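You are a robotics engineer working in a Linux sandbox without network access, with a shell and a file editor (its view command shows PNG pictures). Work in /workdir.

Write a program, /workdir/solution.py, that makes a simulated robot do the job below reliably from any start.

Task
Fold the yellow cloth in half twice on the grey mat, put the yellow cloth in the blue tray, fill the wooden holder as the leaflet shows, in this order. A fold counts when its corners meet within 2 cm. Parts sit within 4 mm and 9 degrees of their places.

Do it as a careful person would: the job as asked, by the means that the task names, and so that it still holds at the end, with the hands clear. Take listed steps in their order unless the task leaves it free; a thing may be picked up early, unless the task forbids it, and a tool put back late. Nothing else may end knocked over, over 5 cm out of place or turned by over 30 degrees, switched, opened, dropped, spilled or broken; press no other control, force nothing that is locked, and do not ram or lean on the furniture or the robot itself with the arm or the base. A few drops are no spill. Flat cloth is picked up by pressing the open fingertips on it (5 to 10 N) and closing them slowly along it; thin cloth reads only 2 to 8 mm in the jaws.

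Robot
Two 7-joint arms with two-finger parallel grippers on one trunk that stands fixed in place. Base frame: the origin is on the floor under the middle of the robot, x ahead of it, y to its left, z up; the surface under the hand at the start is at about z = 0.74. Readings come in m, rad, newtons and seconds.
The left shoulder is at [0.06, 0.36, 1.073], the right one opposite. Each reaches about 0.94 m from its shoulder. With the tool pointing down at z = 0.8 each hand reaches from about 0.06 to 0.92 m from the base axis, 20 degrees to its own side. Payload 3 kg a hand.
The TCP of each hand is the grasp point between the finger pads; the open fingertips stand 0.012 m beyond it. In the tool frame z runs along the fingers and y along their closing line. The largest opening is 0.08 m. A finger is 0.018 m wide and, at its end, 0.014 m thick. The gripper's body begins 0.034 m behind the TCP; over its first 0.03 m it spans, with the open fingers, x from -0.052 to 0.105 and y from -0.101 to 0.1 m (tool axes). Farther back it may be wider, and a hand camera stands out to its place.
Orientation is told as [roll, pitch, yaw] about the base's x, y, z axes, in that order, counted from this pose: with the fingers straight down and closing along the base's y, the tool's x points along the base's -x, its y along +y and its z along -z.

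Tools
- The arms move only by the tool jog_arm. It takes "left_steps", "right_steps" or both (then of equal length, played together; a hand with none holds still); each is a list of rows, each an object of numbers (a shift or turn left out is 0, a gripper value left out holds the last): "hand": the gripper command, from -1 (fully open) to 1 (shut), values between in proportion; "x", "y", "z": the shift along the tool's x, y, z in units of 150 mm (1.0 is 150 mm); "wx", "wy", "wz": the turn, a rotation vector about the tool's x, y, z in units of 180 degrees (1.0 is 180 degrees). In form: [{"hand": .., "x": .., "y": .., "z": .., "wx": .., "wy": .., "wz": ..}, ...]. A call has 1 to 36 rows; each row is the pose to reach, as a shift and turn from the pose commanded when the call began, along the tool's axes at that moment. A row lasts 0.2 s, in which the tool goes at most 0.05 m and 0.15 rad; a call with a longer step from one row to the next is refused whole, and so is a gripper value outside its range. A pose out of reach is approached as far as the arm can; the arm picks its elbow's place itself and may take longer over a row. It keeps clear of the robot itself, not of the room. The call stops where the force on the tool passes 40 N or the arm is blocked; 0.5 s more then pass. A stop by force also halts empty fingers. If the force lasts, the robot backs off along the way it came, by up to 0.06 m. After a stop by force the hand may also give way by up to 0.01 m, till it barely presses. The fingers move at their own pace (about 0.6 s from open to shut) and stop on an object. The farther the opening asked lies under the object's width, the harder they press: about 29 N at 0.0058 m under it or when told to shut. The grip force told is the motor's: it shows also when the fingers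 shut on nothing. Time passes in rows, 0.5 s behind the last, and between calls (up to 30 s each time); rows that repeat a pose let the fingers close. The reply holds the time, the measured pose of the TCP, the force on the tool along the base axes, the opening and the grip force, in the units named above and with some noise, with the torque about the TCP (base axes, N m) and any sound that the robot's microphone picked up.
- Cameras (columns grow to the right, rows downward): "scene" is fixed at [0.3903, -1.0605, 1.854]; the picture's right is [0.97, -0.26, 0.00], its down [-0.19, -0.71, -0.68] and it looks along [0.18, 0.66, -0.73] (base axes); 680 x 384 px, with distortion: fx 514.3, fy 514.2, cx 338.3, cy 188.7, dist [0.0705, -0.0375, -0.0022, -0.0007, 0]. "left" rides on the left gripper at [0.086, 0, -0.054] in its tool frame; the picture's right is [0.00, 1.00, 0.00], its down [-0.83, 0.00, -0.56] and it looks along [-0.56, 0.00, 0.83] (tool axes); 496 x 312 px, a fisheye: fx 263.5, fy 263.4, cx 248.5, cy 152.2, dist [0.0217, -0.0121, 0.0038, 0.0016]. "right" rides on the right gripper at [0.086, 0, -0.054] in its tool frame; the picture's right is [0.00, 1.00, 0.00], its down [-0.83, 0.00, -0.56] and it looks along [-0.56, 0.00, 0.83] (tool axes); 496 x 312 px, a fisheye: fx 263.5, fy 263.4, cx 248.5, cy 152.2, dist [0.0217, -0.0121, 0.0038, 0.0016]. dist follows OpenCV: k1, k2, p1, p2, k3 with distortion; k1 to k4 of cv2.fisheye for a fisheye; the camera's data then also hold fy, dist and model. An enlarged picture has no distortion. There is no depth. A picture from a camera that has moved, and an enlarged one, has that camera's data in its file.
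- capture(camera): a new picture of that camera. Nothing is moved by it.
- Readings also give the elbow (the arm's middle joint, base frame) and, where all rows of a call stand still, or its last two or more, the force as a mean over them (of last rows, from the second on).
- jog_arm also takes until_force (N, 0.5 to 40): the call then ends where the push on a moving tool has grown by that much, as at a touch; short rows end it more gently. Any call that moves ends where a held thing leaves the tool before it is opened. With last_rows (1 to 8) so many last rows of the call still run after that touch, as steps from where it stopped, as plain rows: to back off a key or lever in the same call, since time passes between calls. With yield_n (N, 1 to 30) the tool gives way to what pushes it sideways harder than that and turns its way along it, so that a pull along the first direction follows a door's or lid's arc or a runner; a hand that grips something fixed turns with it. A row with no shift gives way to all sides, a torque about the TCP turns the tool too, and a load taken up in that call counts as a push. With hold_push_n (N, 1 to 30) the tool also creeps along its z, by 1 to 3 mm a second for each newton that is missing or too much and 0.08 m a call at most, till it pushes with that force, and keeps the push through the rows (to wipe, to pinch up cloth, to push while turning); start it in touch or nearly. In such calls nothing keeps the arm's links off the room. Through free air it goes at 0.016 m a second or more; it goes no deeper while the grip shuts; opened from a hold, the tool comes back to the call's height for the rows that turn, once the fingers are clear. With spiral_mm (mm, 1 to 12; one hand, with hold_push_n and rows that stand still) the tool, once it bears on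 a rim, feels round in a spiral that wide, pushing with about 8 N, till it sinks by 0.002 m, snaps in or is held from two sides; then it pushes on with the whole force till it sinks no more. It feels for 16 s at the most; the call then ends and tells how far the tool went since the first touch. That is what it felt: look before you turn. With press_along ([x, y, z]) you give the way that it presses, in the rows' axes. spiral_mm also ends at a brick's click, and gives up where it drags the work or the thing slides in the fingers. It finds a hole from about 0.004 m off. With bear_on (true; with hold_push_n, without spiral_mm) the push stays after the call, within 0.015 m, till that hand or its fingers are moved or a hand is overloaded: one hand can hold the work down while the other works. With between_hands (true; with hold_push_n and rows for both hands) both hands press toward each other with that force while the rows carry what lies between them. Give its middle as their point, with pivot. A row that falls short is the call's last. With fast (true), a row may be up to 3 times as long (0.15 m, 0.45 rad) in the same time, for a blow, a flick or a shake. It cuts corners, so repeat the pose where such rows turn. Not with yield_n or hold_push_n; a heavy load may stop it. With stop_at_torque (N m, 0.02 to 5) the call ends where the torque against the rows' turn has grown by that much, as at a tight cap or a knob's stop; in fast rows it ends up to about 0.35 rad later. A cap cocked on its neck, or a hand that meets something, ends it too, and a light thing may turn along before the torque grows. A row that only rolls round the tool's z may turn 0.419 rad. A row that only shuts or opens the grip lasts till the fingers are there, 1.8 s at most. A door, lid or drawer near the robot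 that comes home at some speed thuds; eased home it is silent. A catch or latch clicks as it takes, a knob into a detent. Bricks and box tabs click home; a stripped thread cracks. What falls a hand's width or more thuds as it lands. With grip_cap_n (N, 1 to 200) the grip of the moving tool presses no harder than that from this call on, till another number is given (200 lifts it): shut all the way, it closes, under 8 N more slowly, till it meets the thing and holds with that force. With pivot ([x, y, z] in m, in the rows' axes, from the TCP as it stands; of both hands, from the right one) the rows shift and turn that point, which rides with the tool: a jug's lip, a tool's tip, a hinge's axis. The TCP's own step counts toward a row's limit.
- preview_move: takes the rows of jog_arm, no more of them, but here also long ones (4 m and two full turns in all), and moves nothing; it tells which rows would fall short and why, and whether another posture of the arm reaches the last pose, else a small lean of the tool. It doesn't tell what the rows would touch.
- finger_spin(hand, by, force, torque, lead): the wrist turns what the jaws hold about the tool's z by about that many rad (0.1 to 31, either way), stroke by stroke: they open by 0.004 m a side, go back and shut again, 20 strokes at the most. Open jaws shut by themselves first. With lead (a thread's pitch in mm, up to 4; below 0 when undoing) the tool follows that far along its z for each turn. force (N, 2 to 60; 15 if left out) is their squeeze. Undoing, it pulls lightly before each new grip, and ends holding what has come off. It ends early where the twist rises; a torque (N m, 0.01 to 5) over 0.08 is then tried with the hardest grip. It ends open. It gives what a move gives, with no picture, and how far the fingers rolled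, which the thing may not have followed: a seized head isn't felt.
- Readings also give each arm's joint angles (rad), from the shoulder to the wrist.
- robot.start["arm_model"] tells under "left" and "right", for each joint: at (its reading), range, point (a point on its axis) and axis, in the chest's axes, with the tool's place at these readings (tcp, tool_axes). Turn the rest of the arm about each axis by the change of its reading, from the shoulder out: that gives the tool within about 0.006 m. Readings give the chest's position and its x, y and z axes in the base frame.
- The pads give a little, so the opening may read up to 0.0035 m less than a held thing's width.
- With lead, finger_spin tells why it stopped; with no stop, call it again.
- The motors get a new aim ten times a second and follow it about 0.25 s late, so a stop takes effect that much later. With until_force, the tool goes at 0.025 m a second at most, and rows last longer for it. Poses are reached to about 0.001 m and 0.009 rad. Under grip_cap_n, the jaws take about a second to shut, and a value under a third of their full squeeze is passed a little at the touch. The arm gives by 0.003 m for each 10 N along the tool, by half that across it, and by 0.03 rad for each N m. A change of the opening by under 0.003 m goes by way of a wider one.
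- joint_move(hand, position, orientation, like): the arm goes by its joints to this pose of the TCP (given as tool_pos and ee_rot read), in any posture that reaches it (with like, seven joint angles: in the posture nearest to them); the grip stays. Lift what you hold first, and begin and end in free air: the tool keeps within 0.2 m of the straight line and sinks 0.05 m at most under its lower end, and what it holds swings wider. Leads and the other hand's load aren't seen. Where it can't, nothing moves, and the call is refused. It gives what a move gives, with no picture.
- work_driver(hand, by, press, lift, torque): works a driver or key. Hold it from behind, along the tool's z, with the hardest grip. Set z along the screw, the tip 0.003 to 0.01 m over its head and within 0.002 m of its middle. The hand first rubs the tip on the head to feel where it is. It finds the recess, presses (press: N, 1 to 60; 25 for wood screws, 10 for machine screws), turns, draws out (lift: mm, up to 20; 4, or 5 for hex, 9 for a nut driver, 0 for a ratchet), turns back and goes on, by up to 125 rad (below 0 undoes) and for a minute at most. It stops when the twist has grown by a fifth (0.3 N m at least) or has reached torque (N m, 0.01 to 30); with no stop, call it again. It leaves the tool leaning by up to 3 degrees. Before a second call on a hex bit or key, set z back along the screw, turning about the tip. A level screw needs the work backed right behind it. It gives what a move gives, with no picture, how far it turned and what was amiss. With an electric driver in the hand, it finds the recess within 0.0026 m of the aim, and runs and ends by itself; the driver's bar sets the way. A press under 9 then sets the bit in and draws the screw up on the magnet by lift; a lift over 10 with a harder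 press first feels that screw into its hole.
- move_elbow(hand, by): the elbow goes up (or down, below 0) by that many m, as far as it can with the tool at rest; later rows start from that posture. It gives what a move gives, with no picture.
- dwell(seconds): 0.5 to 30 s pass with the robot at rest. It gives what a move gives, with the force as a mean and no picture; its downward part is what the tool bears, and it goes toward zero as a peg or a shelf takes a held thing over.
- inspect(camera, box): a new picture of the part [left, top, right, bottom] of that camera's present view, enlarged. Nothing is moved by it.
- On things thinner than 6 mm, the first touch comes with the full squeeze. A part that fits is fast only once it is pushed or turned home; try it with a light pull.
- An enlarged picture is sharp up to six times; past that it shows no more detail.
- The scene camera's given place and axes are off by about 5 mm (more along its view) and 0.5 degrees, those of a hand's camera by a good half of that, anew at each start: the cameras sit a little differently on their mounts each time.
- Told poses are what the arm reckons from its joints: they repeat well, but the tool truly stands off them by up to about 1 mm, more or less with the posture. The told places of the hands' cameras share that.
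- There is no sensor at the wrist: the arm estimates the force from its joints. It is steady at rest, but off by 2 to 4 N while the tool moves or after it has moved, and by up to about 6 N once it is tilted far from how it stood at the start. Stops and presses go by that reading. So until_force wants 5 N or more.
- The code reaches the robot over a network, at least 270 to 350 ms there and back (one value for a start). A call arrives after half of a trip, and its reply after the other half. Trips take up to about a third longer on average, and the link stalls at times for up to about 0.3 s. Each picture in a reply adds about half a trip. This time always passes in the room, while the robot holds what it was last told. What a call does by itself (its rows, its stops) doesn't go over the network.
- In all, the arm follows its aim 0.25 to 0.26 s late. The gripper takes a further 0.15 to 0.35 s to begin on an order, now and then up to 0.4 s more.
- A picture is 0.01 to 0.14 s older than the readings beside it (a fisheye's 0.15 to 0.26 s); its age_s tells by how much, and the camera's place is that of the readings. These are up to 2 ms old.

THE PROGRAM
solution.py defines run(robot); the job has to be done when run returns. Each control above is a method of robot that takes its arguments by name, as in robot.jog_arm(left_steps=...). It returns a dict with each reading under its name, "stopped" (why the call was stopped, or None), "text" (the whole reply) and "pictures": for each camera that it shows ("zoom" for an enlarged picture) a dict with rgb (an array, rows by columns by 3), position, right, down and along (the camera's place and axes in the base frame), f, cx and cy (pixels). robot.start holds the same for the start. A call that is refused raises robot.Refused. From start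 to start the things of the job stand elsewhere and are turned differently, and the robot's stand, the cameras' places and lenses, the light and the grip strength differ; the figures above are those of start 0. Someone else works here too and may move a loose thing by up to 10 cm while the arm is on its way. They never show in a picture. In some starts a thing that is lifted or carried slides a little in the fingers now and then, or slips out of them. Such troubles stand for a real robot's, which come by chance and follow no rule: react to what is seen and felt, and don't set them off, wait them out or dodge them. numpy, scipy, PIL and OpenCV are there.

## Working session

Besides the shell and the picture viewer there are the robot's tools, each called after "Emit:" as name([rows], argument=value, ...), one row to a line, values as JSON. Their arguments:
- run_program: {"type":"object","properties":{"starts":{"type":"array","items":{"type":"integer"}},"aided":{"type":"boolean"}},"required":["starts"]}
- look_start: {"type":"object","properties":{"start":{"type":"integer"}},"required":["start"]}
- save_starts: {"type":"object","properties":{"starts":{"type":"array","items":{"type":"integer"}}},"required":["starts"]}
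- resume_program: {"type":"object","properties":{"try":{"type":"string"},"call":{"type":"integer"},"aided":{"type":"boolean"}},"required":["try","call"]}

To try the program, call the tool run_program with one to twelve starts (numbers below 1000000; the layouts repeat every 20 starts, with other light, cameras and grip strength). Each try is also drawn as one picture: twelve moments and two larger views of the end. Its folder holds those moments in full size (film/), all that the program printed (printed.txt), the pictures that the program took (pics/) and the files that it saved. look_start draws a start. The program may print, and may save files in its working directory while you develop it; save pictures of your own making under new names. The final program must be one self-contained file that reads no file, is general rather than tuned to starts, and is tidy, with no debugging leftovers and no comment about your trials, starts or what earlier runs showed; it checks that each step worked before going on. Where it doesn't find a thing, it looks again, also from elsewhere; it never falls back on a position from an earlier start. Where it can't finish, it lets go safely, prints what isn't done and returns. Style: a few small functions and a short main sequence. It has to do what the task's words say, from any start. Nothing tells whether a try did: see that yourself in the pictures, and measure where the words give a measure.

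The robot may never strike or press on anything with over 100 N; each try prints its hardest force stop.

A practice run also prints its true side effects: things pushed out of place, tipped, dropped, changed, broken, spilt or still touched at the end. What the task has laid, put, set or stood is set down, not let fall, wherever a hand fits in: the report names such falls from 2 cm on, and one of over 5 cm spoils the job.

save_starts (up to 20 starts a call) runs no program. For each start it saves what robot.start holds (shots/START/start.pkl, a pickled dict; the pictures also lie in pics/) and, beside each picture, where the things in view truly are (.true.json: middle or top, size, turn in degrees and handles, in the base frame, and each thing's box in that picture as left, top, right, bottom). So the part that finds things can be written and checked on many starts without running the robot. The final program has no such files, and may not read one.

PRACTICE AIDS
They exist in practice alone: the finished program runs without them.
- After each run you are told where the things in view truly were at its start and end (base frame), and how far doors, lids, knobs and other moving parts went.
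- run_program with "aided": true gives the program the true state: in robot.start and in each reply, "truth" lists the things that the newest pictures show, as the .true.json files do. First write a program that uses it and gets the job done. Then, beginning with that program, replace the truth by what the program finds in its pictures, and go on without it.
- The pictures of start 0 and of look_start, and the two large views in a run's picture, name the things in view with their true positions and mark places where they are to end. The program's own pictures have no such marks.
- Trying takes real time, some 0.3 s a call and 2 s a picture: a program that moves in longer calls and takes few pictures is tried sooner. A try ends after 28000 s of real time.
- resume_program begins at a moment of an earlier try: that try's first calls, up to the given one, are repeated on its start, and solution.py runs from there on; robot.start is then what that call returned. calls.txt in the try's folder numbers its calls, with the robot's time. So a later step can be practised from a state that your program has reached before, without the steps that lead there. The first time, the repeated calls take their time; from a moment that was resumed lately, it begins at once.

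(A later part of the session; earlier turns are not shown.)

```bash
cd /workdir && cat src/b_view.py src/c_cell.py
```

```text
# ---------------------------------------------------------------- pictures

def ramp(x, zero, one):
    return np.clip((x - zero) / (one - zero), 0, 1).astype(np.float32)


def tones(rgb):
    """Maps from 0 to 1 for the colours of the job, balanced against the grey of the mat."""
    image = cv2.GaussianBlur(rgb.astype(np.float32), (0, 0), 0.6) + 1
    upper = image[:len(image) * 2 // 3].reshape(-1, 3)
    grey = upper[(upper.min(1) > 0.72 * upper.max(1)) & (upper.max(1) > 50)]
    image /= np.median(grey if len(grey) > 500 else image[-8:].reshape(-1, 3), 0)
    hue, sat, val = cv2.split(cv2.cvtColor(image, cv2.COLOR_RGB2HSV))
    hue = (hue + 60) % 360 - 60

    def band(low, high, soft):
        return ramp(hue, low - soft, low) * ramp(hue, high + soft, high) * ramp(val, 0.15, 0.35)

    return {"yellow": band(40, 62, 4) * ramp(sat, 0.2, 0.6), "blue": band(195, 235, 10) * ramp(sat, 0.2, 0.55),
            "red": band(-20, 10, 12) * ramp(sat, 0.2, 0.6), "orange": band(14, 26, 4) * ramp(sat, 0.25, 0.65),
            "wood": band(27, 37, 4) * ramp(sat, 0.15, 0.42), "green": band(65, 130, 15) * ramp(sat, 0.1, 0.22),
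            "brown": band(15, 38, 8) * ramp(sat, 0.06, 0.26) * ramp(val, 1.45, 1.1),
            "white": ramp(val, 0.9, 1.9) * ramp(sat, 0.45, 0.3),
            "black": ramp(val, 0.7, 0.25) * ramp(sat * val, 0.25, 0.1),
            "grey": ramp(sat, 0.3, 0.15) * ramp(val, 0.3, 0.55), "light": np.log(image[..., 0])}


class View:
    """A picture of a hand camera, with the camera's place set right by its measured offset on the mount."""

    def __init__(self, picture, opening, mount):
        told_place, told_axes, offset = mount
        self.lens, self.opening = picture, opening
        self.axes = np.array([picture[k] for k in ("right", "down", "along")])
        self.tool = self.axes.T @ told_axes
        self.tcp = picture["position"] - self.tool @ told_place
        self.eye = picture["position"] + self.tool @ offset
        self.tones = tones(picture["rgb"])
        self.tones["clear"] = np.ones(picture["rgb"].shape[:2], np.float32)
        for side in (1, -1):
            finger = [(x, side * (self.opening / 2 + y), z) for x in (-0.012, 0.012) for y, z in
                      ((-0.003, 0.013), (0.016, 0.013), (-0.003, -0.01), (0.012, -0.034), (0.04, -0.034))]
            self.cover(self.tcp + finger @ self.tool.T)
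        for y in np.arange(-0.1, 0.09, 0.02):
            self.cover(self.tcp + grid([-0.03, 0.03], [y, y + 0.021], [-0.03]) @ self.tool.T)

    def cover(self, solid):
        """Marks the pixels that a convex solid hides."""
        cv2.fillConvexPoly(self.tones["clear"], cv2.convexHull(self.pixels(solid).round().astype(np.int32)), 0)

    def pixels(self, points):
        lens, local = self.lens, (points - self.eye) @ self.axes.T
        off = np.hypot(local[..., 0], local[..., 1]) + 1e-9
        angle = np.arctan2(off, local[..., 2])
        scale = angle * np.polyval(vec(lens["dist"][::-1], 1), np.minimum(angle, 1.4) ** 2) / off
        return local[..., :2] * scale[..., None] * (lens["f"], lens["fy"]) + (lens["cx"], lens["cy"])

    def read(self, tone, pixels):
        flat = np.float32(pixels).reshape(-1, 2)
        rows = np.resize(flat, (len(flat) // 256 + 1, 256, 2))
        return cv2.remap(self.tones[tone], rows, None, cv2.INTER_LINEAR).ravel()[:len(flat)].reshape(pixels.shape[:-1])

    def at(self, tone, points):
        return self.read(tone, self.pixels(points))


def mount_offset(view):
    """How far the camera sits off its told place, in tool axes, from the edges of the black finger pads."""
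    half, long, short = view.opening / 2, np.linspace(-0.005, 0.006, 8), np.linspace(0.002, 0.006, 5)
    edges = np.vstack([grid([0.0096], [half + 0.0081], long, [0], [1], [0]),
                       grid(long + 0.002, [half + 0.0067], [-0.008], [0], [1], [0]),
                       grid([0.0096], half + short, [0.0078], [0], [0], [1]),
                       grid([-0.0054], half + short, [-0.008], [0], [0], [-1])])
    edges = np.vstack([edges, edges * (1, -1, 1, 1, -1, 1)])
    view.tones["pad"] = ramp(view.lens["rgb"].max(2).astype(float), 95, 25)

    def score(offsets, gap):
        points = edges[:, :3] - offsets[:, None]
        inner, outer = (view.at("pad", view.tcp + (points + k * edges[:, 3:]) @ view.tool.T) for k in (-gap, gap))
        return (inner - outer).mean(1)

    span = np.arange(-0.012, 0.0121, 0.0015)
    return best_fit(score, grid(span, span, span), np.eye(3) * 0.001, 0.002, 0.0004)[0]


def best_fit(score, guesses, steps, gap, fine_gap):
    """Climbs from the best guesses by ever smaller steps; score(candidates, gap) compares across edges."""
    moves = grid(*[[0, -1, 1]] * len(steps)) @ steps
    found = []
    for best in guesses[np.argsort(-score(guesses, gap))[:3]]:
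        for scale in 0.7 ** np.arange(11):
            trials = best + moves * scale
            best = trials[score(trials, max(gap * scale, fine_gap)).argmax()]
        found.append((best, score(best[None], max(gap / 2, fine_gap))[0]))
    return max(found, key=lambda pair: pair[1])


def outline_contrast(view, tone, solids, gap):
    """Sum of how much more of a colour lies just inside each solid's outline than just outside, and its weight."""
    corners = view.pixels(solids)
    hull = np.take_along_axis(corners, (corners @ way(np.arange(0, 360, 15)).T).argmax(1)[..., None], 1)
    sides = np.roll(hull, -1, 1) - hull
    reach = np.maximum(gap * view.lens["f"] / norm(solids.mean(1) - view.eye), 0.8)
    outward = (unit(sides)[..., ::-1] * (1, -1) * reach[:, None, None])[:, :, None]
    count = 4 if solids.shape[1] > 8 else 12
    points = hull[:, :, None] + sides[:, :, None] * ((np.arange(count) + 0.5) / count)[:, None]
    weight = norm(sides)[..., None] / count / (norm(sides).sum(1)[:, None, None] + 1e-6)
    weight = weight * view.read("clear", points - outward) * view.read("clear", points + outward)
    contrast = view.read(tone, points - outward) - view.read(tone, points + outward)
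    return (weight * contrast).sum((1, 2)), weight.sum((1, 2))


def likeness(views, thing, places, gap):
    """How well the pictures show the thing at each of these places, from 0 to 1."""
    marks = []
    for tone, points in thing.solids:
        total, weight = np.sum([outline_contrast(view, tone, placed(points, places), gap) for view in views], 0)
        marks.append(np.maximum(total / (weight + 0.2), 1e-3))
    return np.exp(np.mean(np.log(marks), 0))


def search(views, thing, middle, span, tip=0, spin=0):
    """The best place for a thing that stands or lies on the mat within span (x, y) of middle, and its likeness."""
    step = 0.005 if thing.radius < 0.05 else 0.016
    period = 360 if tip else thing.period
    yaws = range(0, 360, 20) if tip else {None: [0], 180: range(-90, 90, 20)}.get(period, range(-40, 41, 10))
    spots = grid(*(m + np.arange(-s, s + 1e-6, step) for m, s in zip(middle, span)), [0])
    height = -min(placed(points, vec(0, 0, 0, 0, tip, spin))[:, 2].min() for _, points in thing.solids)
    guesses = []
    for yaw in yaws:
        place, hint = vec(0, 0, MAT + height, yaw, tip, spin), 1
        for tone, points in thing.solids:
            probes = points.mean(0) + (0.6 * (points - points.mean(0)) if step > 0.01 else np.zeros((1, 3)))
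            hint *= 1e-3 + sum(view.at(tone, spots[:, None] + placed(probes, place)).mean(1) for view in views)
        guesses.append(np.c_[hint, place + np.pad(spots, ((0, 0), (0, 3)))])
    guesses = np.vstack(guesses)
    steps = np.diag([step, step, 0, 8, 0, 0])[[0, 1, 3][:2 + (period is not None)]] * 0.7
    return best_fit(lambda trials, gap: likeness(views, thing, trials, gap),
                    guesses[np.argsort(-guesses[:, 0])[:1500], 1:], steps, step, 0.0007)


# ---------------------------------------------------------------- the robot and its surroundings

class Cell:
    """The robot, its last readings and what is known of the things before it."""

    def __init__(self, robot):
        self.robot, self.now = robot, robot.dwell(seconds=0.5)
        self.opening = {hand: self.now[hand + "_width"] for hand in HANDS}
        self.mounts = {hand: self.measure_mount(hand) for hand in HANDS}
        self.parts = make_parts()
        self.holder = make_box("wooden holder", "wood", 0.11, 0.19, 360)
        self.tray = make_box("blue tray", "blue", 0.213, 0.213, 90)
        self.leaflet = make_leaflet()
        self.things = self.parts + [self.holder, self.tray, self.leaflet]
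        self.front = self.right_end = self.lane = None
        self.cloth, self.folds, self.history = np.zeros((0, 2)), 0, []

    def pose(self, hand):
        axes = Rotation.from_euler("xyz", self.now[hand + "_ee_rot"]).as_matrix() @ FINGERS_DOWN
        return hand_pose(hand, np.array(self.now[hand + "_tool_pos"]), axes, self.opening[hand])

    def width(self, hand):
        return self.now[hand + "_width"]

    def measure_mount(self, hand):
        picture, pose = self.robot.capture(camera=hand)["pictures"][hand], self.pose(hand)
        tool = tool_axes(pose)
        told = (picture["position"] - pose[:3]) @ tool, np.array([picture[k] for k in ("right", "down", "along")]) @ tool
        return [*told, np.zeros(3)]

    def look(self, hand):
        view = View(self.robot.capture(camera=hand)["pictures"][hand], self.width(hand), self.mounts[hand])
        keep(self, hand, view)  #dbg
        return view

    def move(self, paths, step=0.04, **options):
        """Takes one hand or both through their poses. Tells whether they got to the last one."""
        tracks = rows_along({hand: [self.pose(hand), *path] for hand, path in paths.items()}, step)
        while len(next(iter(tracks.values()))):
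            count = min(int(np.argmax(np.append(abs(track[:36, 3] - track[0, 3]) > 150, True))) for track in tracks.values())
            goal = {hand: track[count - 1] for hand, track in tracks.items()}
            self.now = self.robot.jog_arm(**{hand + "_steps": self.rows(hand, track[:count])
                                             for hand, track in tracks.items()}, **options)
            tracks = {hand: track[count:] for hand, track in tracks.items()}
            if self.now["stopped"]:
                if "as was asked" not in self.now["stopped"]: log(self, "STOP", self.now["stopped"])  #dbg
                return False
            if not options and not self.is_at(goal, 0.004):
                log(self, "LAG", [np.round(p - self.pose(h), 3)[:6].tolist() for h, p in goal.items()], [l for l in self.now["text"].split("\n") if "row" in l or "short" in l], goal, [self.now[h + "_joint angles"] for h in goal])  #dbg
                self.now = self.robot.dwell(seconds=0.5)
                if not self.is_at(goal, 0.012):
                    log(self, "SHORT", [np.round(p - self.pose(h), 3)[:6].tolist() for h, p in goal.items()])  #dbg
                    return False
        return True

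    def is_at(self, goal, slack):
        return all(norm((self.pose(hand) - pose)[:6] * vec(1, 1, 1, [0.002] * 3)) < slack for hand, pose in goal.items())

    def rows(self, hand, track):
        start, rows = self.pose(hand), []
        axes = tool_axes(start)
        for pose in track:
            turn = Rotation.from_matrix(axes.T @ tool_axes(pose)).as_rotvec() / np.pi
            values = vec((pose - start)[:3] @ axes / 0.15, turn, np.clip(1 - pose[6] / 0.04, -1, 1))
            rows.append(dict(zip(("x", "y", "z", "wx", "wy", "wz", "hand"), values.tolist())))
        self.opening[hand] = track[-1, 6]
        return rows

    def unwind(self, *hands):
        """Untwists an arm that is up in free air, if it has wound itself up."""
        for hand in hands:
            joints = self.now[hand + "_joint angles"]
            if abs(joints[2]) > 1.7 or abs(joints[4]) > 1.8:
                log(self, "UNWIND", hand, joints)  #dbg
                self.now = self.robot.joint_move(hand=hand, position=self.now[hand + "_tool_pos"], orientation=self.now[hand + "_ee_rot"],
                                                 like=[0, 0, 0, joints[3], 0, abs(joints[5]), joints[4] + joints[6]])
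                log(self, "UNWOUND", self.now[hand + "_joint angles"])  #dbg

    def must_move(self, paths, step=0.04):
        if not self.move(paths, step):
            raise Trouble("a hand did not get to where it was sent")

    def obstacles(self, *but):
        return np.vstack([placed(thing.bulk, thing.place) for thing in self.things
                          if thing.place is not None and thing not in but] + [np.zeros((1, 3))])

    def route(self, hand, goal, height, load=None):
        """Up, across and down to a pose, at the first height from the given one on at which the way is free."""
        start, points = self.pose(hand), self.obstacles(load and load[0])
        if load:
            points = np.vstack([points, np.c_[self.cloth, np.full(len(self.cloth), MAT + 0.05)]])
        for z in np.append(np.arange(max(height, goal[2]), 1.08, 0.02), max(1.08, goal[2])):
            ends = [stretched(hand, moved(start, z=max(z, start[2]))), moved(goal, z=z)]
            if all(clearance(pose, points, load and load[1]) > 0.01 for pose in np.linspace(*ends, 16)[1:]):
                break
        return ends + [goal]

    def go(self, hand, goal, height=MAT + 0.14, load=None):
        self.must_move({hand: self.route(hand, goal, height, load)})


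def rows_along(paths, step):
    """Cuts paths of equal length into rows that the arms can do, all hands in time with each other."""
    tracks = {hand: [] for hand in paths}
    for leg in range(1, len(next(iter(paths.values())))):
        changes = [path[leg] - path[leg - 1] for path in paths.values()]
        count = max(max(norm(c[:3]) / step, norm(c[3:6]) / 7, abs(c[6]) / max(2 * step, 0.005)) for c in changes)
        for hand, path in paths.items():
            tracks[hand].extend(np.linspace(path[leg - 1], path[leg], int(np.ceil(count - 0.01).clip(1)) + 1)[1:])
    return {hand: np.array(track) for hand, track in tracks.items()}


def clearance(pose, points, load=None):
    """The least distance from the gripper, and from what it carries (points in tool axes), to the given points."""
    half = pose[6] / 2
    boxes = [((-0.010, half, -0.010), (0.010, half + 0.015, TIPS)), ((-0.012, half, -0.034), (0.012, half + 0.027, -0.010)),
             ((-0.034, 0, -0.2), (0.034, 0.101, -0.034)), ((-0.052, 0, -0.2), (0.105, 0.05, -0.034))]
    if load is not None:
        boxes.append((load.min(0), load.max(0)))
    local = (points[norm(points[:, :2] - pose[:2]) < 0.25] - pose[:3]) @ tool_axes(pose)
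    local[:, 1] = abs(local[:, 1])
    return min(norm(local - local.clip(low, high)).min(initial=0.1) for low, high in boxes)


def lowest_point(pose):
    """The height of the lowest corner of the gripper's body."""
    return pose[2] + (grid([-0.052, 0.105], [-0.1, 0.1], [-0.034]) @ tool_axes(pose)[2]).min()


def stretched(hand, pose, least=0.0):
    """The pose, with as much lean away from the shoulder, or toward it, as the arm needs to get there."""
    outward = unit(pose[:2] - shoulder(hand)[:2]) * np.sign(arm_length(hand, pose) - 0.5)
    trials = [pose + vec(0, 0, 0, 0, outward * lean, 0) for lean in range(0, 23, 2)]
    least = 0.33 if pose[2] > 0.9 else least
    return next((trial for trial in trials if least < arm_length(hand, trial) < 0.706), trials[-1])


def rest_pose(hand):
    return vec(0.42, 0.48 * SIDE[hand], 1.05, 0, 0, 0, 0.08)


def park(cell, *hands):
    cell.must_move({hand: cell.route(hand, rest_pose(hand), 1.05) for hand in hands})
    cell.unwind(*hands)


def high_views(cell, x, left_y, right_y):
    """A picture of the mat by each hand, from high up."""
    goals = {"left": vec(x, left_y, 1.1, 0, -15, 0, 0.08), "right": vec(x, right_y, 1.1, 0, -15, 0, 0.08)}
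    cell.must_move({hand: cell.route(hand, stretched(hand, goal), 1.1) for hand, goal in goals.items()})
    return [cell.look(hand) for hand in HANDS]


def survey_views(cell, shift=0.0):
    x = min(cell.front + 0.18, 0.67) + shift / 2
    return high_views(cell, x, 0.4 + shift, -0.1 + shift) + high_views(cell, x, 0.12 + shift, -0.42 + shift)


def mat_edge(views, axis, span, other):
    """Where along x (axis 0) or y (axis 1) the picture steps from dark up to the grey of the mat."""
    marks = np.arange(*span, 0.002)
    points = grid(marks, np.linspace(*other, 60), [MAT])[:, [axis, 1 - axis, 2]].reshape(len(marks), 60, 3)
    total = weight = 0
    for view in views:
        light, clear = view.at("light", points), view.at("clear", points)
        shown = clear[4:] * clear[:-4]
        total += (shown * np.tanh(3 * (light[4:] - light[:-4])) * view.at("grey", points[4:])).sum(1)
        weight += shown.sum(1)
    steps = total / (weight + 10)
    return marks[np.flatnonzero(steps > 0.7 * steps.max()).max() + 1]


def find(cell, thing, views, middle=None, span=(0.13, 0.13), least=0.28):
    """Looks for a thing around its last place, standing or lying, and notes where it is."""
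    middle = thing.place[:2] if middle is None else middle
    place, mark = search(views, thing, middle, span)
    if thing in cell.parts and mark < (0.65 if thing.period else 0.4):
        for spin in (0, 90) if thing.period else [0]:
            lying, lying_mark = search(views, thing, middle, span, 90, spin)
            if lying_mark - 0.08 > mark:
                place, mark = lying, lying_mark - 0.08
    seen(cell, thing, place, mark)  #dbg
    if mark >= least:
        thing.place = place
    return mark >= least


def survey(cell):
    """Measures the cameras' offsets, the mat's edges and where everything stands."""
    views = high_views(cell, 0.52, 0.3, -0.1)
    for hand, view in zip(HANDS, views):
        cell.mounts[hand][2] = mount_offset(view)
        view.eye += view.tool @ cell.mounts[hand][2]
    cell.front = mat_edge(views, 0, (0.3, 0.72), (-0.3, 0.55))
    views = survey_views(cell)
    cell.right_end = mat_edge(views, 1, (-0.8, -0.3), (cell.front + 0.02, cell.front + 0.25))
    log(cell, "edges", cell.front, cell.right_end, [cell.mounts[hand][2] for hand in HANDS])  #dbg
    find_all(cell, cell.things, views)
    cell.cloth = cloth_outline(cell, views)
    return True


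def find_all(cell, things, views=None):
    """Searches the whole mat for these things, and again from elsewhere for those that don't show."""
    regions = {cell.tray: ((0.27, 0.35), (0.3, 0.35)), cell.leaflet: ((0.5, -0.25), (0.16, 0.3))}
    for shift in (0.0, 0.07, -0.07):
        views = views if views and not shift else survey_views(cell, shift)
        missing = []
        for thing in things:
            middle, span = regions.get(thing, ((0.22, -0.2), (0.22, 0.45)))
            if not find(cell, thing, views, vec(middle) + (cell.front, 0), span):
                missing.append(thing)
        if not missing:
            return
        things = missing
    raise Trouble(f"the {things[0].name} is nowhere to be seen")


def notice_changes(cell, view, *but):
    """Follows loose things that should show in a picture at their places and don't."""
    for thing in cell.parts + [cell.holder, cell.tray]:
        if thing not in but and not thing.seated and view.at("clear", placed(thing.bulk, thing.place)).mean() > 0.7:
            if likeness([view], thing, thing.place[None], 0.006)[0] < 0.25:
                find(cell, thing, [view], least=0.45)


def look_at(cell, hand, spot, yaw, z=MAT + 0.145):
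    """A picture of a spot from close above, from about the side that the yaw gives."""
    points = cell.obstacles()
    trials = [(abs(turn) + 400 * back + 600 * up, wrap(yaw + turn, easy_yaw(hand, spot)), back, up)
              for turn in range(-180, 180, 20) for back in (0, 0.04, 0.08, 0.14) for up in (0, 0.05, 0.15)]
    for _, yaw, back, up in sorted(trials):
        pose = stretched(hand, vec(spot - 0.01 * way(yaw) - back * unit(spot - shoulder(hand)[:2]), z + up, yaw, 0, 0, 0.08))
        if within_reach(hand, pose) and clearance(pose, points) > 0.02:
            cell.go(hand, pose)
            return cell.look(hand)
    raise Trouble("there is no place to look from")
```

```bash
cd /workdir && cat src/d_parts.py src/f_main.py src/dbg.py; cat build.sh x1.py
```

```text
# ---------------------------------------------------------------- the parts

HOLDER_TOP = MAT + 0.028
POCKET_FLOOR = MAT + 0.006
LABEL_ARC = 150


def label_direction(part, view):
    """The bearing in which a standing part's label faces, and by how much the picture leaves that open."""
    tone, low, high = part.label
    angles = np.arange(0, 360, 2)
    ring = np.c_[part.place[:2] + way(angles) * part.radius, np.full(len(angles), MAT)]
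    points = ring[:, None] + np.linspace((0, 0, low), (0, 0, high), 7)
    shown = ramp((unit(view.eye[:2] - ring[:, :2]) * way(angles)).sum(1), 0.25, 0.5) * view.at("clear", points).mean(1)
    evidence = shown * (2 * view.at(tone, points).mean(1) - 1) * (1 if tone == "green" else -1)
    marks = (abs(wrap(angles[:, None] - angles)) <= LABEL_ARC / 2) @ evidence
    likely = angles[marks > marks.max() - 0.9]
    middle = bearing(way(likely).sum(0))
    return middle, abs(wrap(likely - middle)).max()


def locate(cell, part, read_label):
    """Looks at a loose part from close by. The yaw of a labelled one is then 0 when its label faces the robot."""
    yaw = 0
    for attempt in range(6):
        aim = part.place[:2]
        view = look_at(cell, "right", aim, yaw)
        notice_changes(cell, view, part)
        if not find(cell, part, [view]):
            find_all(cell, [part])
            park(cell, "left")
            yaw += 60
        elif norm(part.place[:2] - aim) < 0.03:
            if not (part.label and read_label) or part.place[4]:
                return
            facing, doubt = label_direction(part, view)
            aside = wrap(bearing(view.eye[:2] - part.place[:2]) - facing)
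            part.place[3] = facing + 180
            log(cell, "label", wrap(part.place[3]), doubt, round(aside), "true", wrap(truth(cell, part.name).get("yaw", np.nan) + 90))  #dbg
            if doubt <= 7 and (50 < abs(aside) < 118 or attempt > 2):
                return
            edges = wrap(facing + 180 + vec(80, -80), easy_yaw("right", aim))
            yaw = edges[np.argmin(abs(edges - easy_yaw("right", aim)))]
    raise Trouble(f"the {part.name} does not show clearly")


def grasp_pose(part, place, grasp, opening):
    """The right hand's pose on a part at a place; a grasp is (spin, pitch, height) on the part."""
    spin, pitch, height = grasp
    axes = Rotation.from_euler("ZYZ", place[3:6], degrees=True) * Rotation.from_euler("ZY", (spin, -pitch), degrees=True)
    position = placed(vec(0, 0, height - part.height / 2)[None], place)[0]
    return hand_pose("right", position, axes.as_matrix() @ FINGERS_DOWN, opening)


def held_width(part):
    return 2 * part.radius if part.place[4] else part.grip_width


def pick_pose(part, place, grasp):
    pose = grasp_pose(part, place, grasp, held_width(part) + 0.018)
    return moved(pose, up=max(0, MAT + 0.0165 - pose[2]))


def grasps_on(part):
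    """Ways to take a part as it is. On a lying one the first three lean so that it can be stood up."""
    if not part.place[4]:
        return grid((0, 180) if part.period else range(0, 360, 15), (0, 12, -12, 24, -24), part.grips)
    upright = [(spin, 90 - spin, share * part.height) for spin in (0, 180) for share in (0.15, 0.4, 0.6, 0.85)]
    return np.array([(0, 50, part.waist), (0, 40, part.waist), (180, -68, part.waist)] + upright) - (part.place[5], 0, 0)


def strain(pose, points):
    """What speaks against a pose of the right hand; infinite where it is out of reach or would touch something."""
    too_low = norm(pose[4:6]) > 70 or lowest_point(pose) < MAT + 0.003
    bent_back = pose[4:6] @ unit(pose[:2] - shoulder("right")[:2]) > 36
    if too_low or bent_back or not all(within_reach("right", moved(pose, up=up)) for up in (0, 0.06)):
        return np.inf
    room = clearance(pose, points)
    return np.inf if room < 0.003 else 0.02 / min(room, 0.015) + (abs(pose[3] - easy_yaw("right", pose)) / 140) ** 4


def plan_grasp(cell, part, goals, *but):
    """The best grasp with which the part can be taken and put at one of the goals, and that goal; or None."""
    points = cell.obstacles(part, *but)
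    plans = []
    for grasp in grasps_on(part):
        cost = strain(pick_pose(part, part.place, grasp), points) + abs(grasp[1]) / 20 + 150 * abs(grasp[2] - 0.45 * part.height)
        if np.isfinite(cost):
            plans += [(cost + strain(grasp_pose(part, goal, grasp, held_width(part) + 0.012), points) + extra, grasp, goal)
                      for goal, extra in goals if np.isfinite(extra)]
    for cost, grasp, goal in sorted(plans, key=lambda plan: plan[0])[:1]:
        if np.isfinite(cost):
            log(cell, "plan", part.name, round(cost, 2), grasp, goal, pick_pose(part, part.place, grasp), grasp_pose(part, goal, grasp, 0))  #dbg
            return grasp, goal
    return None


def pick(cell, part, grasp):
    """Takes hold of a part after a last look. Gives the part's frame in tool axes, or None if it got away."""
    planned, pose = part.place.copy(), pick_pose(part, part.place, grasp)
    cell.go("right", moved(pose, z=max(pose[2] + 0.05, part.place[2] * 2 - MAT + 0.03), opening=0.08))
    view = cell.look("right")
    notice_changes(cell, view, part)
    if planned[4]:
        still_there = likeness([view], part, planned[None], 0.004)[0] > 0.1
    else:
        still_there = find(cell, part, [view], least=0.3) and norm(part.place[:3] - planned[:3]) < 0.008
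    if not still_there:
        return None
    part.place[3] = wrap(part.place[3], planned[3], part.period) if part.period else planned[3]
    pose = pick_pose(part, part.place, grasp)
    if clearance(pose, cell.obstacles(part)) < 0.001:
        return None
    above = moved(pose, z=cell.pose("right")[2])
    cell.must_move({"right": [above] * 3})
    if cell.move({"right": [pose]}, 0.01, until_force=10):
        cell.move({"right": [pose]})
        cell.move({"right": [moved(pose, opening=part.grip_width - 0.012), moved(pose, opening=0), moved(pose, opening=0)]}, 0.004)
        log(cell, "gripped", cell.width("right"), cell.pose("right") - pose, truth(cell, part.name))  #dbg
        if cell.width("right") > 0.007:
            return frame(part.place, cell.pose("right"))
    cell.move({"right": [moved(cell.pose("right"), opening=pose[6])] * 3 + [above]})
    return None


def frame(place, pose):
    """The middle and axes, in tool axes, of a thing at a place that the jaws have centred between them."""
    tool = tool_axes(pose)
    return (place[:3] - pose[:3]) @ tool * (1, 0, 1), tool.T @ Rotation.from_euler("ZYZ", place[3:6], degrees=True).as_matrix()


def carrying_pose(hold, goal):
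    """The right hand's pose that brings the held part to a place."""
    tool = Rotation.from_euler("ZYZ", goal[3:6], degrees=True).as_matrix() @ hold[1].T
    return hand_pose("right", goal[:3] - tool @ hold[0], tool, 0)


def carry(cell, part, hold, goal):
    """Brings the held part to a little above a place. Gives a picture from there and the new hold, if it has slid."""
    pose = moved(carrying_pose(hold, goal), up=0.025 + (goal[2] - part.height / 2 > MAT + 0.001) * (HOLDER_TOP - POCKET_FLOOR))
    load = hold[0] + part.bulk @ hold[1].T
    load = part, np.vstack([load, load - 0.012 * tool_axes(pose)[2]])
    if cell.pose("right")[2] < MAT + 0.035:
        raised = moved(cell.pose("right"), up=0.16)
        cell.move({"right": [stretched("right", raised), stretched("right", vec(raised[:4], 0, 0, 0))]}, 0.03)
    cell.move({"right": cell.route("right", pose, pose[2], load)}, 0.03)
    part.place[:2] = cell.pose("right")[:2]
    if cell.width("right") < 0.006 or cell.now["stopped"]:
        raise Trouble(f"the {part.name} slipped")
    view = cell.look("right")
    return view, None if goal[4] else slid_hold(cell, view, part, hold)


def slid_hold(cell, view, part, hold):
    """The hold as the picture shows it, if the part has slid down or tipped between the pads; else None."""
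    yaw = bearing(view.tool[:, 1]) - 90
    plane = Rotation.from_euler("z", yaw, degrees=True).as_matrix()
    axes, pivot = plane.T @ view.tool @ hold[1], view.tcp - (0, 0, 0.006)
    arm = (view.tcp + view.tool @ hold[0] - pivot) @ plane

    def places(slides):
        middles = Rotation.from_euler("y", slides[:, 2:], degrees=True).apply(arm + slides[:, [0, 2, 1]] * (1, 0, -1))
        return np.c_[pivot + middles @ plane.T, slides[:, 2:] * (0, 1, 0) + (yaw, np.degrees(np.arcsin(axes[0, 2])), bearing(axes[:2, 0]))]

    def score(slides, gap):
        return likeness([view], part, places(slides), gap) - 15 * abs(slides[:, 0])

    slide, mark = best_fit(score, grid((-0.002, 0, 0.002), np.arange(0, 0.025, 0.002), range(-24, 25, 2)),
                           np.diag([0.001, 0.0015, 1.5]), 0.002, 0.0007)
    before = score(np.zeros((1, 3)), 0.001)[0]
    log(cell, "in hand", slide, round(before, 2), round(mark, 2), "width", cell.width("right"), "true", truth(cell, part.name).get("centre", np.nan) - places(np.zeros((1, 3)))[0, :3], truth(cell, part.name).get("tilt"))  #dbg
    view.cover(placed(part.bulk * 1.1, places(slide[None] * (mark > 0.33))[0]))
    if mark > max(0.33 if slide[1] > 0.008 else 0.5, 1.4 * before) and norm(slide / (0.0035, 0.005, 4)) > 1:
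        return frame(places(slide[None])[0], hand_pose("right", view.tcp, view.tool, 0))
    return None


def let_go(cell, part):
    pose = moved(cell.pose("right"), up=0.0005)
    loose = moved(pose, opening=max(cell.width("right"), part.grip_width) + 0.012)
    cell.opening["right"] = cell.width("right") - 0.004
    cell.move({"right": [loose] * 2}, 0.003)
    cell.must_move({"right": [moved(loose, z=MAT + 0.145)]}, 0.025)


def rim(x, y, *size):
    """Points on a circle or a rectangle, each with its way outward."""
    if len(size) == 1:
        ring = way(np.arange(0, 360, 15))
        return np.c_[(x, y) + ring * size, ring]
    sides = np.repeat(way(np.arange(0, 360, 90)), 6, 0)
    return np.c_[(x, y) + (sides + np.tile(np.linspace(-0.75, 0.75, 6), 4)[:, None] * sides[:, ::-1]) * size, sides]


def find_pockets(cell, view):
    """Sets the holder's place exactly, by the pockets that nothing hides. Tells whether they showed."""
    rims = np.vstack([rim(0, 0, 0.0545, 0.0945) * (1, 1, -1, -1)] + [rim(*part.pocket) for part in cell.parts if not part.seated])
    for part in cell.parts:
        if part.seated:
            view.cover(placed(part.bulk * 1.1, part.place))

    def score(places, gap):
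        bright, dark = (placed(np.c_[rims[:, :2] + k * rims[:, 2:], np.full(len(rims), 0.014)], places) for k in (gap, -gap))
        shown = view.at("clear", bright) * view.at("clear", dark)
        contrast = np.tanh(2 * (view.at("light", bright) - view.at("light", dark))) * view.at("wood", bright)
        return (shown * contrast).sum(1) / (shown.sum(1) + 10)

    near = np.arange(-0.012, 0.0121, 0.003)
    guesses = cell.holder.place + grid(near, near, [0], (-4, -2, 0, 2, 4), [0], [0])
    place, mark = best_fit(score, guesses, np.diag([0.002, 0.002, 0, 1.2, 0, 0])[[0, 1, 3]], 0.003, 0.0007)
    seen(cell, cell.holder, place, mark)  #dbg
    if mark > 0.35:
        cell.holder.place = place
        for part in cell.parts:
            if part.seated:
                part.place = pocket_place(cell, part)
    return mark > 0.35


def check_holder(cell):
    """Looks at the holder from above, and finds it anew if it has been moved."""
    for _ in range(3):
        view = look_at(cell, "right", cell.holder.place[:2] - (0.03, 0), 0, MAT + 0.17)
        if find_pockets(cell, view):
            return view
        if not find(cell, cell.holder, [view], least=0.4):
            find_all(cell, [cell.holder])
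            park(cell, "left")
    raise Trouble("the holder's pockets do not show")


def pocket_place(cell, part, spin=0):
    spot = placed(vec(part.pocket[:2], 0)[None], cell.holder.place)[0, :2]
    return vec(spot, POCKET_FLOOR + part.height / 2, cell.holder.place[3], 0, spin)


def insert(cell, part, hold, spin):
    """Lowers the held part into its pocket, feeling for it if it meets the rim, and lets go once it is down."""
    for _ in range(4):
        view, slid = carry(cell, part, hold, pocket_place(cell, part, spin))
        if slid:
            hold = slid
            break
        if not find_pockets(cell, view):
            find(cell, cell.holder, [view], least=0.3)
            continue
        seat = carrying_pose(hold, pocket_place(cell, part, spin))
        over_rim = moved(seat, up=HOLDER_TOP - POCKET_FLOOR + 0.004)
        cell.move({"right": [moved(over_rim, up=0.02)]})
        if cell.move({"right": [over_rim]}, 0.005, until_force=7):
            cell.move({"right": [over_rim]})
            log(cell, "over rim", cell.pose("right") - over_rim, truth(cell, part.name).get("centre", np.nan) - pocket_place(cell, part)[:3])  #dbg
            cell.move({"right": [moved(seat, up=-0.006)]}, 0.004, until_force=7)
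        log(cell, "lowered", cell.pose("right") - seat, cell.now["right_ft_force"], truth(cell, part.name))  #dbg
        if cell.pose("right")[2] > seat[2] + 0.005:
            cell.move({"right": [cell.pose("right")] * 3}, hold_push_n=7, spiral_mm=5,
                      press_along=(-tool_axes(seat)[2]).tolist())
            log(cell, "SPIRAL", cell.pose("right") - seat, cell.now["stopped"], cell.now["text"][-150:].replace("\n", " "), truth(cell, part.name))  #dbg
        if cell.pose("right")[2] < seat[2] + 0.012:
            return let_go(cell, part)
    set_down(cell, part, hold, vec(next(free_spots(cell, part)), MAT + part.height / 2, cell.holder.place[3], 0, spin))
    raise Trouble(f"the {part.name} did not go into its pocket")


def set_down(cell, part, hold, goal):
    """Stands the held part on the mat."""
    pose = carrying_pose(carry(cell, part, hold, goal)[1] or hold, goal)
    cell.move({"right": [moved(pose, up=0.022)]})
    cell.move({"right": [moved(pose, up=-0.008)]}, 0.004, until_force=6)
    log(cell, "set down", cell.pose("right") - pose, truth(cell, part.name))  #dbg
    part.place = goal.copy()
    let_go(cell, part)


def free_spots(cell, part, left_limit=0.1):
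    """Good spots on the mat, the best first: right of the limit, in easy reach and with room around them."""
    spots = grid(cell.front + np.arange(0.06, 0.33, 0.01), np.arange(cell.right_end + 0.06, 0.1, 0.01))
    room = cKDTree(np.vstack([cell.obstacles(part)[:, :2], cell.cloth])).query(spots)[0] - part.radius
    for other in cell.parts:
        if other.place[4] and other is not part:
            room = np.minimum(room, norm(spots - other.place[:2]) - 0.11)
    if len(cell.cloth) > 2:
        room -= [cv2.pointPolygonTest(np.float32(cell.cloth), tuple(spot), False) > 0 for spot in spots]
    inland = np.minimum(spots[:, 0] - cell.front, spots[:, 1] - cell.right_end)
    excess = np.maximum(spots[:, 1] + part.radius - left_limit, norm(spots - shoulder("right")[:2]) - 0.76).clip(0)
    marks = room.clip(max=0.06) + 0.2 * inland.clip(max=0.11) - 0.05 * norm(spots - part.place[:2]) - 9 * excess
    fair = marks.max() - 0.025
    while marks.max() > fair:
        best = spots[marks.argmax()]
        marks -= norm(spots - best) < 0.05
        yield best


def restand(cell, part, left_limit):
    """Stands a part on a free spot, turned about as it is to sit, or else lays it where it can be stood up."""
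    period = 360 if part.label else part.period
    turns = {spin: abs(wrap(spin, 0, period)) / 40 if period and not part.place[4] else 0 for spin in range(0, 360, 30)}
    choices = [[(vec(spot, MAT + part.height / 2, 0, 0, spin), cost) for spin, cost in turns.items()]
               for spot in free_spots(cell, part, 0.1 if part.place[4] else left_limit)]
    if part.place[4]:
        points = cell.obstacles(part)
        places = [vec(spot, part.place[2], yaw, part.place[4:]) for spot in free_spots(cell, part) for yaw in range(0, 360, 30)]
        choices.append([(place, 3 * strain(pick_pose(part, place, grasps_on(part)[0]), points)) for place in places])
    for goals in choices:
        plan = plan_grasp(cell, part, goals)
        if plan:
            hold = pick(cell, part, plan[0])
            if hold:
                set_down(cell, part, hold, plan[1])
            return True
    return False


def make_room(cell, part, goals=(), left_limit=0.1):
    """Moves a loose part that blocks this one's way to its goals, else the part itself, else a neighbour."""
    loose = sorted((other for other in cell.parts if not other.seated), key=lambda other: norm((other.place - part.place)[:2]))
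    for other in [other for other in loose[1:] if goals and plan_grasp(cell, part, goals, other)] + loose[:3]:
        if other is not part:
            locate(cell, other, False)
        if restand(cell, other, left_limit):
            return
    raise Trouble(f"the hand cannot get at the {part.name}")


def is_seated(cell, part):
    """Looks whether the part stands in its pocket."""
    part.place = pocket_place(cell, part)
    view = look_at(cell, "right", cell.holder.place[:2] - (0.03, 0), 0, MAT + 0.17)
    mark = likeness([view], part, part.place[None], 0.003)[0]
    log(cell, "SEATED", part.name, mark, truth(cell, part.name))  #dbg
    part.seated = mark > 0.15
    return part.seated


def seat_part(cell, part):
    """One go at bringing a part into its pocket, or at least to where that can be done. Tells whether it sits."""
    locate(cell, part, True)
    spins = [] if part.place[4] else [0] if part.label else range(0, 360, part.period or 30)
    goals = [(pocket_place(cell, part, spin), 0) for spin in spins]
    plan = plan_grasp(cell, part, goals)
    if plan is None:
        return make_room(cell, part, goals)
    hold = pick(cell, part, plan[0])
    if hold is None:
        return False
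    insert(cell, part, hold, plan[1][5])
    return is_seated(cell, part)


def fill_holder(cell):
    park(cell, "left")
    check_holder(cell)
    for part in cell.parts:
        persist(cell, 10, f"the {part.name} is not in the holder", seat_part, part)


# ---------------------------------------------------------------- the job

def lift_off(cell, hand):
    """Opens a hand a little and raises it."""
    pose = moved(cell.pose(hand), opening=min(cell.width(hand) + 0.014, 0.08))
    cell.move({hand: [pose] * 3 + [stretched(hand, moved(pose, z=max(pose[2], MAT + 0.16)))]}, 0.03)


def free_hands(cell):
    """Sets down whatever is held, opens the hands and lifts them clear."""
    for hand in HANDS:
        if hand not in shut_hands(cell) or cell.width(hand) < 0.0008:
            lift_off(cell, hand)
    if any(cell.width(hand) < 0.007 for hand in shut_hands(cell)):
        with suppress(Trouble, cell.robot.Refused):
            lay_out(cell)
    for hand in shut_hands(cell):
        cell.move({hand: [moved(cell.pose(hand), (max(0, cell.front + 0.15 - cell.pose(hand)[0]), 0))]}, 0.01, until_force=8)
        cell.move({hand: [moved(cell.pose(hand), z=MAT + 0.03)]}, 0.01, until_force=6)
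        lift_off(cell, hand)


def persist(cell, tries, failure, step, *args):
    """Repeats a step till it reports success."""
    for _ in range(tries):
        try:
            if step(cell, *args):
                return
        except (Trouble, cell.robot.Refused) as trouble:
            print("Trying again:", trouble)
            log(cell, "TROUBLE", trouble)  #dbg
            free_hands(cell)
    raise Trouble(failure)


def run(robot):
    cell = Cell(robot)
    try:
        persist(cell, 2, "the things of the job were not found", survey)
        persist(cell, 14, "there is no room to fold the cloth; the holder is not filled", clear_lane)
        persist(cell, 3, "the table's edge was not found; cloth and holder are left", feel_edge)
        persist(cell, 24, "the cloth does not lie folded in the tray; the holder is not filled", work_cloth)
        fill_holder(cell)
    except (Trouble, robot.Refused) as trouble:
        print("Not done:", trouble)
        free_hands(cell)
    with suppress(Trouble, robot.Refused):
        park(cell, *HANDS)
import pickle, time
np.set_printoptions(precision=4, suppress=True, linewidth=250)
_T = {}; _N = [0]
def truth(cell, name):
    for t in cell.now.get("truth", []): _T[t["name"]] = t
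    return {k: v for k, v in _T.get(name, {}).items() if k not in ("name", "box", "size")}
def log(cell, *a):
    with open("log.txt", "a") as f: print(f"[{cell.now['t']:.0f} v{_N[0]-1}]", *a, file=f)
def seen(cell, thing, place, mark):
    t = truth(cell, thing.name)
    log(cell, "seen", thing.name, place[:6], round(float(mark), 2), "err", np.round((place[:2] - t["centre"][:2]) * 1e3, 1) if t else "")
def keep(cell, hand, view):
    with open("views.pkl", "ab") as f: pickle.dump((view.lens, view.opening, cell.mounts[hand], cell.now["t"], cell.now.get("truth")), f)
    _N[0] += 1
VAR = {}
def cloth_truth(cell):
    t = truth(cell, "yellow cloth")
    if "own_corners" not in t: return ""
    c = np.array(t["own_corners"]); o = np.round((c - (0, 0, MAT)) * 1e3).astype(int)
    d = np.sort([norm(c[i] - c[j]) * 1e3 for i in range(4) for j in range(i)]).round()
    return f"| {' '.join('%d,%d,%d' % tuple(p) for p in o)} top {(t['top_z'] - MAT) * 1e3:.0f} open {t['lies_open']} d {d[0]:.0f} {d[1]:.0f} {d[5]:.0f}"
_P = []
def peek(cell, centre=None, size=0.2, label=""):
    if "scene" not in _T: _T["scene"] = cell.robot.capture(camera="scene")["pictures"]["scene"]
    s = _T["scene"]; c = vec(truth(cell, "yellow cloth")["centre"] if centre is None else centre)
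    l = np.array([s[k] for k in ("right", "down", "along")]) @ (c - s["position"]); u, v, h = s["cx"] + s["f"] * l[0] / l[2], s["cy"] + s["f"] * l[1] / l[2], s["f"] * size / l[2]
    im = cell.robot.inspect(camera="scene", box=[int(u - h), int(v - h * .8), int(u + h), int(v + h * .8)])["pictures"]["zoom"]["rgb"]
    show(im, label)
def show(im, label=""):
    h, w = im.shape[:2]; k = min(w, int(h * 1.25)); im = cv2.resize(np.ascontiguousarray(im[:, (w - k) // 2:(w + k) // 2, ::-1]), (300, 240), interpolation=cv2.INTER_AREA)
    cv2.putText(im, label, (2, 14), 0, .5, (0, 0, 255), 1); _P.append(im); p = _P + [im * 0] * (-len(_P) % 4)
    cv2.imwrite("peek.png", np.vstack([np.hstack(p[i:i + 4]) for i in range(0, len(p), 4)]))
def top(cell, hand="left", label="top"):
    v = cell.look(hand); t = truth(cell, "yellow cloth"); m = vec(t["centre"]); h = max(.11, abs(np.array(t["own_corners"]) - m)[:, :2].max() + .02)
    show(cv2.remap(v.lens["rgb"], v.pixels(grid(m[0] + np.linspace(h, -h, 240), m[1] + np.linspace(h, -h, 300) * 1.25, [MAT + .004]).reshape(240, 300, 3)).astype(np.float32), None, 1), label)
    return v
#!/bin/bash
# build.sh [final | extra-file]  : joins src/[a-f]_*.py into solution.py
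cd /workdir
if [ "$1" = final ]; then cat src/[a-f]_*.py | grep -v '#dbg$' > solution.py
else cat src/[a-f]_*.py src/dbg.py $1 > solution.py; fi
python3 -c "import ast;ast.parse(open('solution.py').read())"

def run(robot):
    if "resumed" in globals():
        cell = resumed(robot); cell.front = VAR["front"]; cell.lane = VAR["lane"]; cell.folds = VAR.get("folds", 0)
    else:
        VAR.update(flip=int(abs(robot.start["pictures"]["left"]["rgb"].astype(int).sum())) % 2, steps=8)
        cell = Cell(robot); log(cell, "VAR", VAR)
        survey(cell); persist(cell, 14, "lane", clear_lane); feel_edge(cell)
    try: persist(cell, VAR["steps"], "cloth", work_cloth)
    except Trouble as t: print("Not done")
```

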